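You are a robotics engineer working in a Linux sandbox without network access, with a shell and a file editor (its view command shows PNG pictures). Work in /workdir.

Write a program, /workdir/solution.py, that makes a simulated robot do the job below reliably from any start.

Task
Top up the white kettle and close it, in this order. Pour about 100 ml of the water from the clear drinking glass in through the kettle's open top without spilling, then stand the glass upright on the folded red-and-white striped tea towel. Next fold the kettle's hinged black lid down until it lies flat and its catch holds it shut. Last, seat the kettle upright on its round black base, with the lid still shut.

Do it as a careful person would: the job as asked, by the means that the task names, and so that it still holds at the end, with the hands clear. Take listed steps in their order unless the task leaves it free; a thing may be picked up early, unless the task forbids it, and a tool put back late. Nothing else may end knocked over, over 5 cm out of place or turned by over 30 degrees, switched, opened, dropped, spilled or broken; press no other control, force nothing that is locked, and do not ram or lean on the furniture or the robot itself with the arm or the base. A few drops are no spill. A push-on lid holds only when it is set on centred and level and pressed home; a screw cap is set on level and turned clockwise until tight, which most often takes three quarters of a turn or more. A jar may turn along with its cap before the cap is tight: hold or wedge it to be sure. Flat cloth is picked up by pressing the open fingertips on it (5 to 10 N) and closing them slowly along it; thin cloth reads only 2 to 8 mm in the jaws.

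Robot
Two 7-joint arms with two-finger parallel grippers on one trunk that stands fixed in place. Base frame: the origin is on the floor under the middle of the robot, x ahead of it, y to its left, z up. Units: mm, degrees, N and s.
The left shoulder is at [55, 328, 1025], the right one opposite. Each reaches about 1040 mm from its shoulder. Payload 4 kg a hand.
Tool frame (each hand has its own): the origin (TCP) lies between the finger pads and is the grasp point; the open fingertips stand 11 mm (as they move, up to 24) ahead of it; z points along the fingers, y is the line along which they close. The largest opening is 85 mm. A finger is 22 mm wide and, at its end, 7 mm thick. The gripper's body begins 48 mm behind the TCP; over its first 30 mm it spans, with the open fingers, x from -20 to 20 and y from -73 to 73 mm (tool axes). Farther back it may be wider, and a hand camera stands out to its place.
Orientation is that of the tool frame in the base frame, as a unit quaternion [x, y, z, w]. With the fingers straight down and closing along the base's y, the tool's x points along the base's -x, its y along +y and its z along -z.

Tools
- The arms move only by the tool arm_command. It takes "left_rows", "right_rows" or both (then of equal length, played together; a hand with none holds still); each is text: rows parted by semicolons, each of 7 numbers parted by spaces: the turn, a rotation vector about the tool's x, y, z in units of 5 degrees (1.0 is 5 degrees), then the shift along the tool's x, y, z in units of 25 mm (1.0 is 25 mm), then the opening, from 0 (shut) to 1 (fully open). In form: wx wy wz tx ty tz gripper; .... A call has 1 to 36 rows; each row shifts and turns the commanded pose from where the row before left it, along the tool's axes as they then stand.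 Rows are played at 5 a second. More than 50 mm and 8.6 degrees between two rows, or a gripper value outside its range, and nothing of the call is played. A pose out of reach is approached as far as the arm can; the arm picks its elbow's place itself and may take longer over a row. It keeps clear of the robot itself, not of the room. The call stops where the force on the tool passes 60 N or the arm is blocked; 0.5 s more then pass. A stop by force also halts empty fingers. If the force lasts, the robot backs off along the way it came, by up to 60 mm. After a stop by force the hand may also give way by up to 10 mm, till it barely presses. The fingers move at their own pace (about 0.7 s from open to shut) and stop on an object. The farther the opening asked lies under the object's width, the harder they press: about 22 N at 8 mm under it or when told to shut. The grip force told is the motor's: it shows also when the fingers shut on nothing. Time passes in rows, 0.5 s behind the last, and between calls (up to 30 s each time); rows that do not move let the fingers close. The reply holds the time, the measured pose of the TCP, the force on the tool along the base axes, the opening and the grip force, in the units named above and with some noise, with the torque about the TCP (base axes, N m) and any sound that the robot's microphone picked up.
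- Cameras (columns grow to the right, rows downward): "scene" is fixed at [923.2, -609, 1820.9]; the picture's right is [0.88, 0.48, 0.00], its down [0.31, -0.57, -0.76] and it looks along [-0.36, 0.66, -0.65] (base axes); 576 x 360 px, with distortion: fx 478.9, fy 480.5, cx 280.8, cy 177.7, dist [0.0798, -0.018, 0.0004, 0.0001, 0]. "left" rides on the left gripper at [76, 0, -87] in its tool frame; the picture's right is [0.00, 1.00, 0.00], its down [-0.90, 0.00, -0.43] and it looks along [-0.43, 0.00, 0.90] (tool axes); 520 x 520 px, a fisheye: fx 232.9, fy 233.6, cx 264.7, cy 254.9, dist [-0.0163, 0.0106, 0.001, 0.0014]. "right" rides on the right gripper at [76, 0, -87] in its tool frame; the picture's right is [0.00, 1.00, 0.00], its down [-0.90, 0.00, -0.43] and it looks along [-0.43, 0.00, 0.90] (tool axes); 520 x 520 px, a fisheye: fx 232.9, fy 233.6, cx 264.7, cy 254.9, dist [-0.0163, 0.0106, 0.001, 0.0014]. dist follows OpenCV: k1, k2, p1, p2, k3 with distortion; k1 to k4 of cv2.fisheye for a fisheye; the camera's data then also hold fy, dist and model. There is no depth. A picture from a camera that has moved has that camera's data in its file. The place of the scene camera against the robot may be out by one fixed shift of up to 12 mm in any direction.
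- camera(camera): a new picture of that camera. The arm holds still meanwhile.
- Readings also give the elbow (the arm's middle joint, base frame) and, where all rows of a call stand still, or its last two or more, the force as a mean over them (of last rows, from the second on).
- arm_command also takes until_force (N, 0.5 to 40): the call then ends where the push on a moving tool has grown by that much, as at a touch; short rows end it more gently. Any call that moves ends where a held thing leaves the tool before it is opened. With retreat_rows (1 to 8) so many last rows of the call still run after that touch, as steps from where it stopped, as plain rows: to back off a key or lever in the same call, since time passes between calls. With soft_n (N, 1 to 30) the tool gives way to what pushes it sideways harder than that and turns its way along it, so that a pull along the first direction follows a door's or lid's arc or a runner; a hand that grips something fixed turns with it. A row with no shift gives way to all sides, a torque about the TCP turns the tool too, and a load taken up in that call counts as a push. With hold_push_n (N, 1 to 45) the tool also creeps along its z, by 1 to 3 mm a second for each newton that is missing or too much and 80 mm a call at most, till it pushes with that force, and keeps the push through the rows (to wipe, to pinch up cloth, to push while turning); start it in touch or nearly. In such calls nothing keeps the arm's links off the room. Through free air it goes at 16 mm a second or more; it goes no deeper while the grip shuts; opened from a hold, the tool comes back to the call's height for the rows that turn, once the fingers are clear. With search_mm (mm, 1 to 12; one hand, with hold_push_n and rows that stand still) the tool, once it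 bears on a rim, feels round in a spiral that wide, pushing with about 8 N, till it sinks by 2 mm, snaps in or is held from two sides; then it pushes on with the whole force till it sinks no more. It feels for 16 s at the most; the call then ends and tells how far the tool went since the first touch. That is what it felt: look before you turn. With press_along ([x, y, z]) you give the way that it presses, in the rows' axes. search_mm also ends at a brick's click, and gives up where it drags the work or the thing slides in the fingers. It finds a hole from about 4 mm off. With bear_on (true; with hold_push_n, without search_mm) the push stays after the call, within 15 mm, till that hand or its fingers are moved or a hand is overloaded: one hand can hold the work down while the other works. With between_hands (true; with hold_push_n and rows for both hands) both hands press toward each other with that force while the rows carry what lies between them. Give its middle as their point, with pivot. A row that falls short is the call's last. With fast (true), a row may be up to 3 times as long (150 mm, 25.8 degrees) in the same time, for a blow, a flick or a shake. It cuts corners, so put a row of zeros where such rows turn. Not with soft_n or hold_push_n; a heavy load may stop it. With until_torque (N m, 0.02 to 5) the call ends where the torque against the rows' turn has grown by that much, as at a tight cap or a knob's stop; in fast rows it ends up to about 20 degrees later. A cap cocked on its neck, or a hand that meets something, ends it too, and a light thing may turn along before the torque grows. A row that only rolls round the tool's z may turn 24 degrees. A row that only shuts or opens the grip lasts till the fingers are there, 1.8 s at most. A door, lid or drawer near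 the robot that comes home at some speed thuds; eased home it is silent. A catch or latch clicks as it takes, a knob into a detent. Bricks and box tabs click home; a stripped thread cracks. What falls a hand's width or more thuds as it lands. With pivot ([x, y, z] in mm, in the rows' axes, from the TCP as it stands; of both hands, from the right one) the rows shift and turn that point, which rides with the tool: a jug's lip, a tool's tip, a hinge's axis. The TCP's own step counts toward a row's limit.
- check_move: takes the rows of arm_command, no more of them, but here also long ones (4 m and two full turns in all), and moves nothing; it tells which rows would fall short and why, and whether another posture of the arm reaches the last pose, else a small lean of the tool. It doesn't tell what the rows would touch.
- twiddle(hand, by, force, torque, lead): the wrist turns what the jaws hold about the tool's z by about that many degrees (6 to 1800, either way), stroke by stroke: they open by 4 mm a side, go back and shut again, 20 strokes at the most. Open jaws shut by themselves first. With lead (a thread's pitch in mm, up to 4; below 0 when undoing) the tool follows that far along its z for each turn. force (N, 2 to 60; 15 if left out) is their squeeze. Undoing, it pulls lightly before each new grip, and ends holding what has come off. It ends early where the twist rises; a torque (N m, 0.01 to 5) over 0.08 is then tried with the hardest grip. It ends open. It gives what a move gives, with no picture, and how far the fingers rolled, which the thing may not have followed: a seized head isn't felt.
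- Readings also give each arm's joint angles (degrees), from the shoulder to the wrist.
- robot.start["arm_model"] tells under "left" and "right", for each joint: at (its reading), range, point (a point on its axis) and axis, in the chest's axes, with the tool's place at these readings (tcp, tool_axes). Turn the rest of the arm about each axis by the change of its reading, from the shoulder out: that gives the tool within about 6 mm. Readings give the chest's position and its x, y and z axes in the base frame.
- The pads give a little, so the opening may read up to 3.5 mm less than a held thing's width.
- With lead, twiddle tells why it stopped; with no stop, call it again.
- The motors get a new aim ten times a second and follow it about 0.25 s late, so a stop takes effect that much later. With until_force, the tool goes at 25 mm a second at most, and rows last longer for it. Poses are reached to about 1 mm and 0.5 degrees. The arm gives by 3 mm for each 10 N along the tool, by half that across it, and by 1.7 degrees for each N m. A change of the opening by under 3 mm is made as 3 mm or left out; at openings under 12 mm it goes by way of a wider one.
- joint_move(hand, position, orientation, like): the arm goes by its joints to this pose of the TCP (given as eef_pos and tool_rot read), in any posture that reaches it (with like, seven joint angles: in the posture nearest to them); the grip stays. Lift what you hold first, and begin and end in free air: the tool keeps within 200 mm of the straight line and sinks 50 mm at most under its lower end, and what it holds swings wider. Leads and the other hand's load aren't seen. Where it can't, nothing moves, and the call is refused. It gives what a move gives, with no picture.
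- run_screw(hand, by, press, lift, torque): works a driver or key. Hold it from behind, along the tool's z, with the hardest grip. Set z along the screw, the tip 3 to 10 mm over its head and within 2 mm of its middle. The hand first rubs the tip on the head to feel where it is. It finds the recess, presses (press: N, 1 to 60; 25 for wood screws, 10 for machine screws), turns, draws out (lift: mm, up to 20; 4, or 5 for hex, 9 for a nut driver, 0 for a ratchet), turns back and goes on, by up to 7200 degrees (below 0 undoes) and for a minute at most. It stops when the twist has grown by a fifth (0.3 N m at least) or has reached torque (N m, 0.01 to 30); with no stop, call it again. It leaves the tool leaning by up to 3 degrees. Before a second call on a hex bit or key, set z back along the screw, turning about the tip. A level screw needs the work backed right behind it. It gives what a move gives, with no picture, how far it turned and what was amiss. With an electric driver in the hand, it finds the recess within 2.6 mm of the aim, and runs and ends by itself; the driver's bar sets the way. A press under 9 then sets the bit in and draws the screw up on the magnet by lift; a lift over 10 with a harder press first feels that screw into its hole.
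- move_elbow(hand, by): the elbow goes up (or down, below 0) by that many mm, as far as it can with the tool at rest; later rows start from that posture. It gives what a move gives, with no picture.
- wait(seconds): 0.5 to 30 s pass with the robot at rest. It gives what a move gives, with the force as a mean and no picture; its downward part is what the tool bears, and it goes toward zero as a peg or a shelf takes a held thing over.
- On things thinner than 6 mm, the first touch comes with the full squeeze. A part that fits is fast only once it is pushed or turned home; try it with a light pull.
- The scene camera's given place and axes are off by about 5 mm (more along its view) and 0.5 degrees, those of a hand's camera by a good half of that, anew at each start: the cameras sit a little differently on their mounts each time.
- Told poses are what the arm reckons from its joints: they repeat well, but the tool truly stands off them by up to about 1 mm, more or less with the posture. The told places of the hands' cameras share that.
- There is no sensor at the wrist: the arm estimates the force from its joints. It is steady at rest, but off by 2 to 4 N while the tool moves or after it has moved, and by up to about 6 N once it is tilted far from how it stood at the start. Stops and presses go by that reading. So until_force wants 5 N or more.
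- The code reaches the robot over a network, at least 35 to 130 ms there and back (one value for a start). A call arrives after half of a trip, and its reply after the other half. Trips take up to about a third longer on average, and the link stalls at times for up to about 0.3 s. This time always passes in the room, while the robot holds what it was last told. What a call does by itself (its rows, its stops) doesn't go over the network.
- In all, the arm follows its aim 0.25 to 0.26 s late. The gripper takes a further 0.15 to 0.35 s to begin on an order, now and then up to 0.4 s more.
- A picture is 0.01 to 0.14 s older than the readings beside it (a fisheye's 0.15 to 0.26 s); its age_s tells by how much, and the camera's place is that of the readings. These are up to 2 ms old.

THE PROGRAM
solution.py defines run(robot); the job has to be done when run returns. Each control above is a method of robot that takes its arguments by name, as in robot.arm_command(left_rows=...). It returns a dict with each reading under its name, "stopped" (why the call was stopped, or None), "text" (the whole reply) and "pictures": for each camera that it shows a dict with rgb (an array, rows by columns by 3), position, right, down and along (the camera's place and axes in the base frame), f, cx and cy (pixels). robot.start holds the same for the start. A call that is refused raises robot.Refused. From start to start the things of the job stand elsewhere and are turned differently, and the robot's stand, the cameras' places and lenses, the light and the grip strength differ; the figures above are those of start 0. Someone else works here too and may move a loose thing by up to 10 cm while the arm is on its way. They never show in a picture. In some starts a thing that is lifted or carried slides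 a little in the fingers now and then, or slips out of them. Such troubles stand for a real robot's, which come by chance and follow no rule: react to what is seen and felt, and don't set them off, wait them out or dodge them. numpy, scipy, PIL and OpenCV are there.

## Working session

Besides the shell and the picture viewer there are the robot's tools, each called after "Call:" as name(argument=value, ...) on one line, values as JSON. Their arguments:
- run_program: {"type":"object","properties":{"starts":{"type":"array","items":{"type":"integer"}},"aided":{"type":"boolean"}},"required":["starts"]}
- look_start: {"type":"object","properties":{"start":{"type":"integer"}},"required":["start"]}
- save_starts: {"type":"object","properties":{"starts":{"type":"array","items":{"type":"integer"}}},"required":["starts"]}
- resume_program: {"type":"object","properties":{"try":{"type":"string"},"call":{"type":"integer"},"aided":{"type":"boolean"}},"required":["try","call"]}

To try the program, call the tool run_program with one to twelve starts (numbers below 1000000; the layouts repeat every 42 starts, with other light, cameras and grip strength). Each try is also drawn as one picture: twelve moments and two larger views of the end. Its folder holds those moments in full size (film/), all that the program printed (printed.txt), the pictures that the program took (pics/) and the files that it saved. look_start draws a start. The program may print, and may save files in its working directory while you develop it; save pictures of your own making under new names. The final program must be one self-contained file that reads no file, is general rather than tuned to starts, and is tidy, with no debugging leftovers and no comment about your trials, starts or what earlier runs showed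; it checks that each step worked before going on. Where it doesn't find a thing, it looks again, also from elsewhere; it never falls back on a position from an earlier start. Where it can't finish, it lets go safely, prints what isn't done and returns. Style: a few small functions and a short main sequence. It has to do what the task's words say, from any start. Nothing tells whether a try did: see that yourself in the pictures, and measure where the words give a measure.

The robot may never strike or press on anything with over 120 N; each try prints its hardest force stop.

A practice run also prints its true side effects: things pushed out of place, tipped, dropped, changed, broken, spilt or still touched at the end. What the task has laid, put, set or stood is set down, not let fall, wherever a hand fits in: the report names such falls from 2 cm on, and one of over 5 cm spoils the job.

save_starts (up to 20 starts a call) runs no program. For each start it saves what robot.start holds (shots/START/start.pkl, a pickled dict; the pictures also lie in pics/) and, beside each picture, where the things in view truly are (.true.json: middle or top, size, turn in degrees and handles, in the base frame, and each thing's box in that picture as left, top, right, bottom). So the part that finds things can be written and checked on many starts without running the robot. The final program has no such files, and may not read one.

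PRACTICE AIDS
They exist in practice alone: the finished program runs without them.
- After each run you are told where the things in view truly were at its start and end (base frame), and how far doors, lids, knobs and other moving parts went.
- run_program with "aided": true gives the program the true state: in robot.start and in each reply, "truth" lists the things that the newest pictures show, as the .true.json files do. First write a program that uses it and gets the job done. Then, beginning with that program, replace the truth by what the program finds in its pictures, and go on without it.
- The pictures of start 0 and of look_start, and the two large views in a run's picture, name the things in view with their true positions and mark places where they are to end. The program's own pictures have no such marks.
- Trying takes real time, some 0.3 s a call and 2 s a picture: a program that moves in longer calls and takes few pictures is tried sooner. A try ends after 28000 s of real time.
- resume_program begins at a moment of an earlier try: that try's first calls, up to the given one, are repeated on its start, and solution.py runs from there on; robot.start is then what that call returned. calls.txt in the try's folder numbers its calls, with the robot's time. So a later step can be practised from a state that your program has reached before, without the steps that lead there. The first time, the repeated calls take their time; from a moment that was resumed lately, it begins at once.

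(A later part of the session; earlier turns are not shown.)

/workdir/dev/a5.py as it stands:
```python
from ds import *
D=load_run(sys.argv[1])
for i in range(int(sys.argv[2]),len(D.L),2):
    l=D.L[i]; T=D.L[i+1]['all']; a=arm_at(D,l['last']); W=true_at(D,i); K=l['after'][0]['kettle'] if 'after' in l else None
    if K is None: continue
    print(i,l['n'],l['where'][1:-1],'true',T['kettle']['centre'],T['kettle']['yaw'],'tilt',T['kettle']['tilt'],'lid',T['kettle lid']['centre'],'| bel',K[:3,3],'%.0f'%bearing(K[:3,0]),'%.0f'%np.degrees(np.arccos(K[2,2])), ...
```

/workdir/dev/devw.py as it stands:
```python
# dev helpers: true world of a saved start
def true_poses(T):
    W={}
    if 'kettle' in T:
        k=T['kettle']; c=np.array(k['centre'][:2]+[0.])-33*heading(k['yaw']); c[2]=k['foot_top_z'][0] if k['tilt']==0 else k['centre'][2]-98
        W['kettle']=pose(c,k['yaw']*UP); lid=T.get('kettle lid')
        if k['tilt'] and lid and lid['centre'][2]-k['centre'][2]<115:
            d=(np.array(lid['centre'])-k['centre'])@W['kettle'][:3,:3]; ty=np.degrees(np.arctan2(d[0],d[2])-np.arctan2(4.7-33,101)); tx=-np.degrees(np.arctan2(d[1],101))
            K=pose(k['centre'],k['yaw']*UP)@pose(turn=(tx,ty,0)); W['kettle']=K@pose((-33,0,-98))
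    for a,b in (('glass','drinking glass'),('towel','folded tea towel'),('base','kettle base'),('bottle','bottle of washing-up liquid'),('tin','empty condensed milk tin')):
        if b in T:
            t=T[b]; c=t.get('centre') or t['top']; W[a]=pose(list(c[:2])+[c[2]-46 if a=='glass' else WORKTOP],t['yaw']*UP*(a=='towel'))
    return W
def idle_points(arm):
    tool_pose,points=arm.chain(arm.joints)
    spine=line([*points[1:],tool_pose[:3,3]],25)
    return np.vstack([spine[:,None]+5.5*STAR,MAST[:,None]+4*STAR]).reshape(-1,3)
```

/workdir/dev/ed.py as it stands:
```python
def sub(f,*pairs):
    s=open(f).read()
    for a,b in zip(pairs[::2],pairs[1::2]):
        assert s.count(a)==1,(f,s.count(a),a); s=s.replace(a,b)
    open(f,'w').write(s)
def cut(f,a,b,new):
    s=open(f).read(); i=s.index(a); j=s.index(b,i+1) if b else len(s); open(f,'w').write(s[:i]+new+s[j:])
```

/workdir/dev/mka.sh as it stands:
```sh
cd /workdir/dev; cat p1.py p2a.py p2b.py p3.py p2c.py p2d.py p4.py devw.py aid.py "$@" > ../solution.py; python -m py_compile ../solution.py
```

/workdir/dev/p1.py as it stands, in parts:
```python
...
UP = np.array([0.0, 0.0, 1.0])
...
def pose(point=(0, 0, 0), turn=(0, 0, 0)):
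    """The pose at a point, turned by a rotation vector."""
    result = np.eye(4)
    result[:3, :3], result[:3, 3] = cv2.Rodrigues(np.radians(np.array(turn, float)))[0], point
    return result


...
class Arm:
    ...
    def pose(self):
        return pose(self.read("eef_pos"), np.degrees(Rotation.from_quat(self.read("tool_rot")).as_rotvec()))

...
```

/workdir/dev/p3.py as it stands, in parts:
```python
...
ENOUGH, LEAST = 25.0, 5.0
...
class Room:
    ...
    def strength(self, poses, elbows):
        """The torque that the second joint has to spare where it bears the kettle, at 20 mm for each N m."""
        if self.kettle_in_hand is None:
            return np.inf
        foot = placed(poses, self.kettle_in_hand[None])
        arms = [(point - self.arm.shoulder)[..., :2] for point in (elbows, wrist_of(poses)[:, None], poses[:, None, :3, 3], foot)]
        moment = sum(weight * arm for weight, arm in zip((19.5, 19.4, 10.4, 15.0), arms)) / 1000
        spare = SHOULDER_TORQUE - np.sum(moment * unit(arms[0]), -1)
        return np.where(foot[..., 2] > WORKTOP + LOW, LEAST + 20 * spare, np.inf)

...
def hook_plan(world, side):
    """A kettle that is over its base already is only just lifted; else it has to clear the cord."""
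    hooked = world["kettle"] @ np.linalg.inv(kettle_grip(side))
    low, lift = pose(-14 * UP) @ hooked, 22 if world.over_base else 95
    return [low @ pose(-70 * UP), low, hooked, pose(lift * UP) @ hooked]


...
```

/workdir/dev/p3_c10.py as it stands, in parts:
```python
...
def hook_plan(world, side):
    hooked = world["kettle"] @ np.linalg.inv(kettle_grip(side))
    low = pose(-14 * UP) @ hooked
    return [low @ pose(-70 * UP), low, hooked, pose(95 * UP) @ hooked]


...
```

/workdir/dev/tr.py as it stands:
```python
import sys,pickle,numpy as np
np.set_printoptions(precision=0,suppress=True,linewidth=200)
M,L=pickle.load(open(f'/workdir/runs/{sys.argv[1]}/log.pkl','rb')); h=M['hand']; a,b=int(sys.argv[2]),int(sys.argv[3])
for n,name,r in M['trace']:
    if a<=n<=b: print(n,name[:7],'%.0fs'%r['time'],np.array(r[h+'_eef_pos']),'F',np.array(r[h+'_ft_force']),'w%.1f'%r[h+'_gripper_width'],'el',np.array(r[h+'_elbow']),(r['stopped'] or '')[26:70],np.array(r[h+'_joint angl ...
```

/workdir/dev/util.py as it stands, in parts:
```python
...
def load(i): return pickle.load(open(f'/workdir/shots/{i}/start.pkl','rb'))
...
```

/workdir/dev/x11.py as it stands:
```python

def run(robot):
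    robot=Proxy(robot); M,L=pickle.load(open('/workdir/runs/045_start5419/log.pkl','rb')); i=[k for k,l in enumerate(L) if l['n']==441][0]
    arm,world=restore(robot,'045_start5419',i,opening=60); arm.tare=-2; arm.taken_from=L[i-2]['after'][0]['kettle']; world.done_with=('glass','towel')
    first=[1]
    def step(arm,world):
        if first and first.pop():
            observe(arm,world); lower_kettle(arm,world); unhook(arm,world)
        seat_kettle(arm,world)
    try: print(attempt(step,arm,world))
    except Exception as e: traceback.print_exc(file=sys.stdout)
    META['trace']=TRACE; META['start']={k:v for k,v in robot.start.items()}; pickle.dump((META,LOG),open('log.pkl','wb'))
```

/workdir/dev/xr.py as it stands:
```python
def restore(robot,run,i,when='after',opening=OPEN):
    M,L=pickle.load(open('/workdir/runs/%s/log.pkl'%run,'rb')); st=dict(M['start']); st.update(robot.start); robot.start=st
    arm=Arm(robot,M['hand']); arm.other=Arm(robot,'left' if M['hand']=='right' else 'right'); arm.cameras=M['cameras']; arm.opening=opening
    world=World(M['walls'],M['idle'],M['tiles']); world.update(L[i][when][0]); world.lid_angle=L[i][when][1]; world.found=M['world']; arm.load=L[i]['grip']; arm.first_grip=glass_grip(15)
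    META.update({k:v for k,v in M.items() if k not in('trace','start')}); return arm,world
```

```bash
cd /workdir/dev; python - <<'E'
import pickle
M,L=pickle.load(open('/workdir/runs/051_start5419/log.pkl','rb'))
print([ (l['n'],l['where'][2:-2]) for l in L[::2]])
E
python tr.py 051_start5419 88 141 j; python a5.py 051_start5419 14
```

```text
[(2, []), (9, []), (17, ['inspect', 'approach']), (21, ['inspect', 'approach']), (24, []), (33, ['carry_kettle', 'best_side', 'arrange_kettle', 'approach']), (55, ['carry_kettle', 'best_side', 'arrange_kettle']), (60, ['carry_kettle', 'hook_kettle', 'inspect', 'approach']), (73, ['carry_kettle', 'hook_kettle', 'approach']), (88, ['unhook']), (103, ['inspect', 'approach']), (106, []), (111, ['carry_kettle', 'hook_kettle', 'inspect', 'approach']), (125, ['carry_kettle', 'hook_kettle', 'approach']), (140, ['unhook'])]
90 arm_com 764s [ 841.  253. 1052.] F [1. 2. 1.] w85.1 el [ 339.  359. 1338.]  [ -5.  42.  -3.  95.  33. -40.  29.]
91 joint_m 766s [ 835.  262. 1058.] F [-1.  2.  2.] w85.1 el [ 323.  333. 1353.]  [  0.  39.  -1.  98.  16. -35.  29.]
92 joint_m 767s [ 831.  267. 1061.] F [-1.  0.  2.] w85.1 el [ 313.  318. 1361.]  [  4.  37.   0.  98.   3. -31.  31.]
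93 joint_m 769s [ 828.  274. 1065.] F [-1. -0.  2.] w85.1 el [ 303.  303. 1368.]  [  8.  35.   1.  97. -14. -26.  37.]
94 joint_m 770s [ 826.  276. 1066.] F [1. 1. 1.] w85.1 el [ 299.  301. 1370.]  [  8.  35.   1.  96. -23. -24.  41.]
95 joint_m 772s [ 824.  280. 1068.] F [1. 1. 3.] w85.1 el [ 294.  296. 1373.]  [ 10.  34.   1.  95. -35. -22.  48.]
96 joint_m 773s [ 822.  282. 1071.] F [1. 1. 1.] w85.1 el [ 290.  291. 1375.]  [ 11.  34.   2.  93. -50. -20.  58.]
97 joint_m 774s [ 821.  286. 1072.] F [2. 3. 1.] w85.1 el [ 288.  287. 1376.]  [ 12.  33.   2.  92. -62. -20.  66.]
98 joint_m 776s [ 819.  289. 1074.] F [-1.  1.  2.] w85.1 el [ 286.  283. 1377.]  [ 13.  33.   3.  89. -78. -20.  77.]
99 joint_m 777s [ 817.  292. 1076.] F [0. 0. 2.] w85.1 el [ 287.  288. 1377.]  [ 12.  33.  -0.  87. -91. -23.  87.]
100 joint_m 779s [ 816.  295. 1077.] F [2. 0. 2.] w85.1 el [ 286.  283. 1377.]  [  13.   33.    1.   84. -105.  -24.   96.]
101 joint_m 780s [ 812.  301. 1081.] F [ 1. -0.  2.] w85.1 el [ 291.  288. 1374.]  [  12.   34.   -2.   78. -120.  -32.  104.]
102 wait 782s [ 812.  301. 1081.] F [ 1. -0.  2.] w85.1 el [ 291.  288. 1374.]  [  12.   34.   -2.   78. -120.  -32.  104.]
105 wait 784s [ 812.  301. 1080.] F [ 1. -0.  2.] w85.1 el [ 291.  288. 1374.]  [  12.   34.   -2.   78. -120.  -32.  104.]
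108 arm_com 786s [ 812.  301. 1080.] F [ 1. -0.  2.] w85.1 el [ 291.  288. 1374.]  [  12.   34.   -2.   78. -120.  -32.  104.]
109 joint_m 787s [ 812.  301. 1080.] F [ 1. -0.  2.] w85.1 el [ 291.  288. 1374.]  [  12.   34.   -2.   78. -120.  -32.  104.]
110 wait 788s [ 812.  301. 1080.] F [ 1. -0.  2.] w85.1 el [ 291.  288. 1374.]  [  12.   34.   -2.   78. -120.  -32.  104.]
113 joint_m 791s [ 816.  294. 1076.] F [0. 1. 1.] w85.1 el [ 288.  289. 1376.]  [  11.   34.   -2.   84. -102.  -26.   94.]
114 joint_m 792s [ 819.  292. 1073.] F [-0.  0.  1.] w85.1 el [ 289.  287. 1375.]  [ 12.  34.   0.  87. -91. -23.  87.]
115 joint_m 794s [ 820.  289. 1071.] F [2. 1. 1.] w85.1 el [ 289.  286. 1375.]  [ 12.  34.   2.  89. -76. -21.  76.]
116 joint_m 795s [ 823.  286. 1068.] F [1. 1. 2.] w85.1 el [ 293.  297. 1374.]  [ 10.  34.  -1.  91. -62. -21.  67.]
117 joint_m 797s [ 825.  282. 1066.] F [0. 2. 0.] w85.1 el [ 293.  291. 1373.]  [ 11.  34.   2.  93. -46. -20.  55.]
118 joint_m 798s [ 827.  280. 1064.] F [-0.  2.  2.] w85.1 el [ 298.  302. 1370.]  [  8.  35.  -1.  94. -35. -22.  50.]
119 joint_m 800s [ 829.  276. 1061.] F [0. 1. 2.] w85.1 el [ 303.  302. 1367.]  [  8.  36.   1.  96. -22. -24.  41.]
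120 joint_m 801s [ 834.  271. 1057.] F [0. 2. 2.] w85.1 el [ 313.  316. 1360.]  [  4.  37.  -1.  97.  -4. -29.  33.]
121 joint_m 803s [ 838.  265. 1052.] F [-1.  1.  2.] w85.1 el [ 325.  331. 1352.]  [  1.  39.  -2.  98.  12. -33.  30.]
122 joint_m 804s [ 845.  256. 1045.] F [-0.  2.  0.] w85.1 el [ 341.  348. 1337.]  [ -2.  42.  -1.  95.  31. -39.  27.]
123 joint_m 806s [ 849.  250. 1040.] F [-1. -0.  0.] w85.1 el [ 353.  364. 1325.]  [ -6.  44.  -2.  92.  43. -42.  27.]
124 wait 807s [ 849.  250. 1040.] F [-1. -0.  0.] w85.1 el [ 353.  364. 1325.]  [ -6.  44.  -2.  92.  43. -42.  27.]
127 arm_com 809s [ 847.  253. 1041.] F [ 0. -0.  1.] w85.1 el [ 353.  367. 1324.]  [ -6.  45.  -2.  92.  43. -44.  28.]
128 arm_com 811s [ 910.  225. 1029.] F [-2.  1.  0.] w85.1 el [ 391.  356. 1283.]  [ -4.  52.  -3.  78.  45. -37.  23.]
129 arm_com 812s [ 910.  224. 1039.] F [ 0.  1. -4.] w84.8 el [ 386.  356. 1290.]  [ -4.  51.  -3.  78.  46. -36.  22.]
130 arm_com 814s [ 909.  222. 1043.] F [-2. -2.  4.] w62.4 el [ 385.  359. 1291.]  [ -4.  51.  -4.  77.  47. -35.  20.]
131 arm_com 816s [ 911.  226. 1043.] F [ -4.  -1. -11.] w62.4 el [ 383.  359. 1293.]  [ -4.  50.  -4.  77.  48. -33.  19.]
132 arm_com 818s [ 911.  223. 1044.] F [-0.  4.  1.] w61.4 el [ 384.  362. 1292.] d): the arm was blocked; the commanded pose  [ -5.  51.  -5.  76.  50. -33.  18.]
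133 arm_com 819s [ 915.  232. 1045.] F [-1.  2.  2.] w59.5 el [ 386.  378. 1287.] d): the held thing left the tool; the comman [ -7.  52.  -8.  75.  54. -33.  10.]
134 arm_com 821s [ 915.  232. 1024.] F [-2.  0.  2.] w59.5 el [ 394.  376. 1277.]  [ -7.  53.  -7.  75.  51. -34.  13.]
135 arm_com 822s [ 916.  232. 1019.] F [-1. -1.  2.] w59.5 el [ 396.  375. 1274.]  [ -7.  54.  -7.  76.  50. -35.  14.]
136 arm_com 824s [ 925.  227. 1039.] F [-1.  2. -2.] w85.1 el [ 393.  361. 1281.]  [ -4.  53.  -5.  74.  46. -33.  17.]
137 arm_com 825s [ 926.  226. 1041.] F [-4.  1. -4.] w85.1 el [ 392.  360. 1282.]  [ -4.  52.  -5.  74.  46. -32.  17.]
138 arm_com 828s [ 861.  254. 1051.] F [ 0.  0. -0.] w85.1 el [ 354.  373. 1323.]  [ -7.  45.  -4.  89.  43. -40.  23.]
139 wait 830s [ 861.  253. 1051.] F [0. 1. 0.] w85.1 el [ 354.  372. 1323.]  [ -7.  45.  -4.  89.  43. -40.  23.]
14 60 ['seat_kettle', 'carry_kettle', 'hook_kettle', 'inspect', 'approach', 'observe'] true [915.0, 320.0, 1028.0] -110.0 tilt 5 lid [928.0, 338.0, 1130.0] | bel [927.3 357.1 929.4] -110 4 tool yaw 50 base [946. 312.] [949.4 311.7]
16 73 ['seat_kettle', 'carry_kettle', 'hook_kettle', 'approach', 'observe'] true [915.0, 320.0, 1028.0] -110.0 tilt 5 lid [928.0, 338.0, 1130.0] | bel [927.8 356.7 932.2] -111 5 tool yaw -19 base [946. 312.] [949.4 311.7]
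18 88 ['let_go', 'unhook', 'observe'] true [935.0, 317.0, 1027.0] -114.0 tilt 4 lid [946.0, 334.0, 1130.0] | bel [952.4 352.6 930.4] -115 4 tool yaw -19 base [946. 312.] [949.4 311.7]
20 103 ['seat_kettle', 'inspect', 'approach', 'observe'] true [935.0, 317.0, 1027.0] -114.0 tilt 4 lid [946.0, 334.0, 1130.0] | bel [952.4 352.  930.4] -114 4 tool yaw 20 base [946. 312.] [949.4 311.7]
22 106 ['seat_kettle', 'observe'] true [935.0, 317.0, 1027.0] -114.0 tilt 4 lid [946.0, 334.0, 1130.0] | bel [952.4 352.  930.4] -114 4 tool yaw 20 base [946. 312.] [949.4 311.7]
24 111 ['seat_kettle', 'carry_kettle', 'hook_kettle', 'inspect', 'approach', 'observe'] true [935.0, 317.0, 1027.0] -114.0 tilt 4 lid [946.0, 334.0, 1130.0] | bel [952.4 352.  930.4] -114 4 tool yaw 20 base [946. 312.] [949.4 311.7]
26 125 ['seat_kettle', 'carry_kettle', 'hook_kettle', 'approach', 'observe'] true [935.0, 317.0, 1027.0] -114.0 tilt 4 lid [946.0, 334.0, 1130.0] | bel [954.2 353.  932. ] -115 5 tool yaw -23 base [946. 312.] [949.4 311.7]
28 140 ['let_go', 'unhook', 'observe'] true [946.0, 316.0, 1027.0] -108.0 tilt 5 lid [953.0, 334.0, 1130.0] | bel [962.2 354.6 932.8] -109 6 tool yaw -23 base [946. 312.] [949.4 311.7]
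```

```bash
cd /workdir/dev; python - <<'E'
from ed import *
sub('p3.py','''    low, lift = pose(-14 * UP) @ hooked, 22 if world.over_base else 95
    return [low @ pose(-70 * UP), low, hooked, pose(lift * UP) @ hooked]
''','''    low = pose(-14 * UP) @ hooked
    return [low @ pose(-70 * UP), low, hooked] + [pose(95 * UP) @ hooked] * int(not world.over_base)
''','''    """A kettle that is over its base already is only just lifted; else it has to clear the cord."""
''','''    """The kettle is lifted clear of the cord, unless it is over its base already."""
''','''LEAST + 20 * spare, np.inf)''','''LEAST + 20 * spare, ENOUGH + 1.5 * spare)''',
'''"""The torque that the second joint has to spare where it bears the kettle, at 20 mm for each N m."""''',
'''"""The torque that the second joint has to spare with the kettle, as a margin; low down a sag does little harm."""''')
E
sh mka.sh xr.py x11.py
```

```text
(no output)
```

Call:
resume_program(try="045_start5419", call=445, aided=true)

```text
start 5419: the program ran to its end; ended at 823 s after 138 calls; force stops 0; side effects: none; picture: runs/052_start5419/film.png
truly, at the start (base frame, mm): drinking glass middle [608.0, 65.0, 956.0], turned 143.0 degrees; kettle middle [881.0, -23.0, 1008.0], turned 89.0 degrees; folded tea towel middle [604.0, 340.0, 918.0], turned 143.0 degrees; kettle lid middle [880.0, -1.0, 1166.0], turned to 81.8 degrees (shut 0.0, open 82.0); kettle base top [953.0, 324.0, 927.0], turned -107.0 degrees
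truly, at the end (base frame, mm): drinking glass middle [601.0, 338.0, 973.0], turned 170.0 degrees; kettle middle [961.0, 292.0, 1024.0], turned -93.0 degrees; folded tea towel middle [604.0, 340.0, 918.0], turned 144.0 degrees; kettle lid middle [963.0, 319.0, 1125.0], turned to -0.0 degrees (shut 0.0, open 82.0); kettle switch middle [863.0, 273.0, 948.0], turned to 0.0 degrees (shut 0.0, open 14.0); kettle base middle [958.0, 325.0, 921.0], turned -18.0 degrees; kettle base cord middle [1051.0, 278.0, 962.0]; kettle base plug middle [1088.0, 140.0, 1080.0], turned -90.0 degrees; top kitchen unit drawer middle [725.0, 199.0, 787.0], slid to 0.0 (shut 0.0, open 475.0); empty condensed milk tin middle [1030.0, 30.0, 951.0], turned -180.0 degrees; washing-up liquid cap middle [1008.0, -69.0, 1091.0], turned -90.0 degrees; bottle of washing-up liquid middle [1008.0, -69.0, 1002.0], turned -90.0 degrees
truly, parts that move: kettle lid turns from 0 (shut) to 82 (open) degrees: 81.8 at the start, -0 to 81.8 on the way, -0 at the end; kettle switch turns from 0 (shut) to 14 (open) degrees: 0 at the start, 0 to 0 on the way, 0 at the end; top kitchen unit drawer slides from 0 (shut) to 475 (open) mm: 0 at the start, 0 to 0 on the way, 0 at the end; second kitchen unit drawer slides from 0 (shut) to 475 (open) mm: 0 at the start, 0 to 0 on the way, 0 at the end
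 short 0Trouble: the kettle has slipped from the hand.
 MOVED2 ke 75 final [-26.8  74.7] seats [ 4. 12.] arrange [ 0. 22.] arrange [ 0. 30.] ERR12 ke 5/1 lift 11 off [ 4.8 -1.1 15.2] F4 final [ 4.8 -2.5]True
```

```bash
cd /workdir/dev; sh mka.sh
```

```text
(no output)
```

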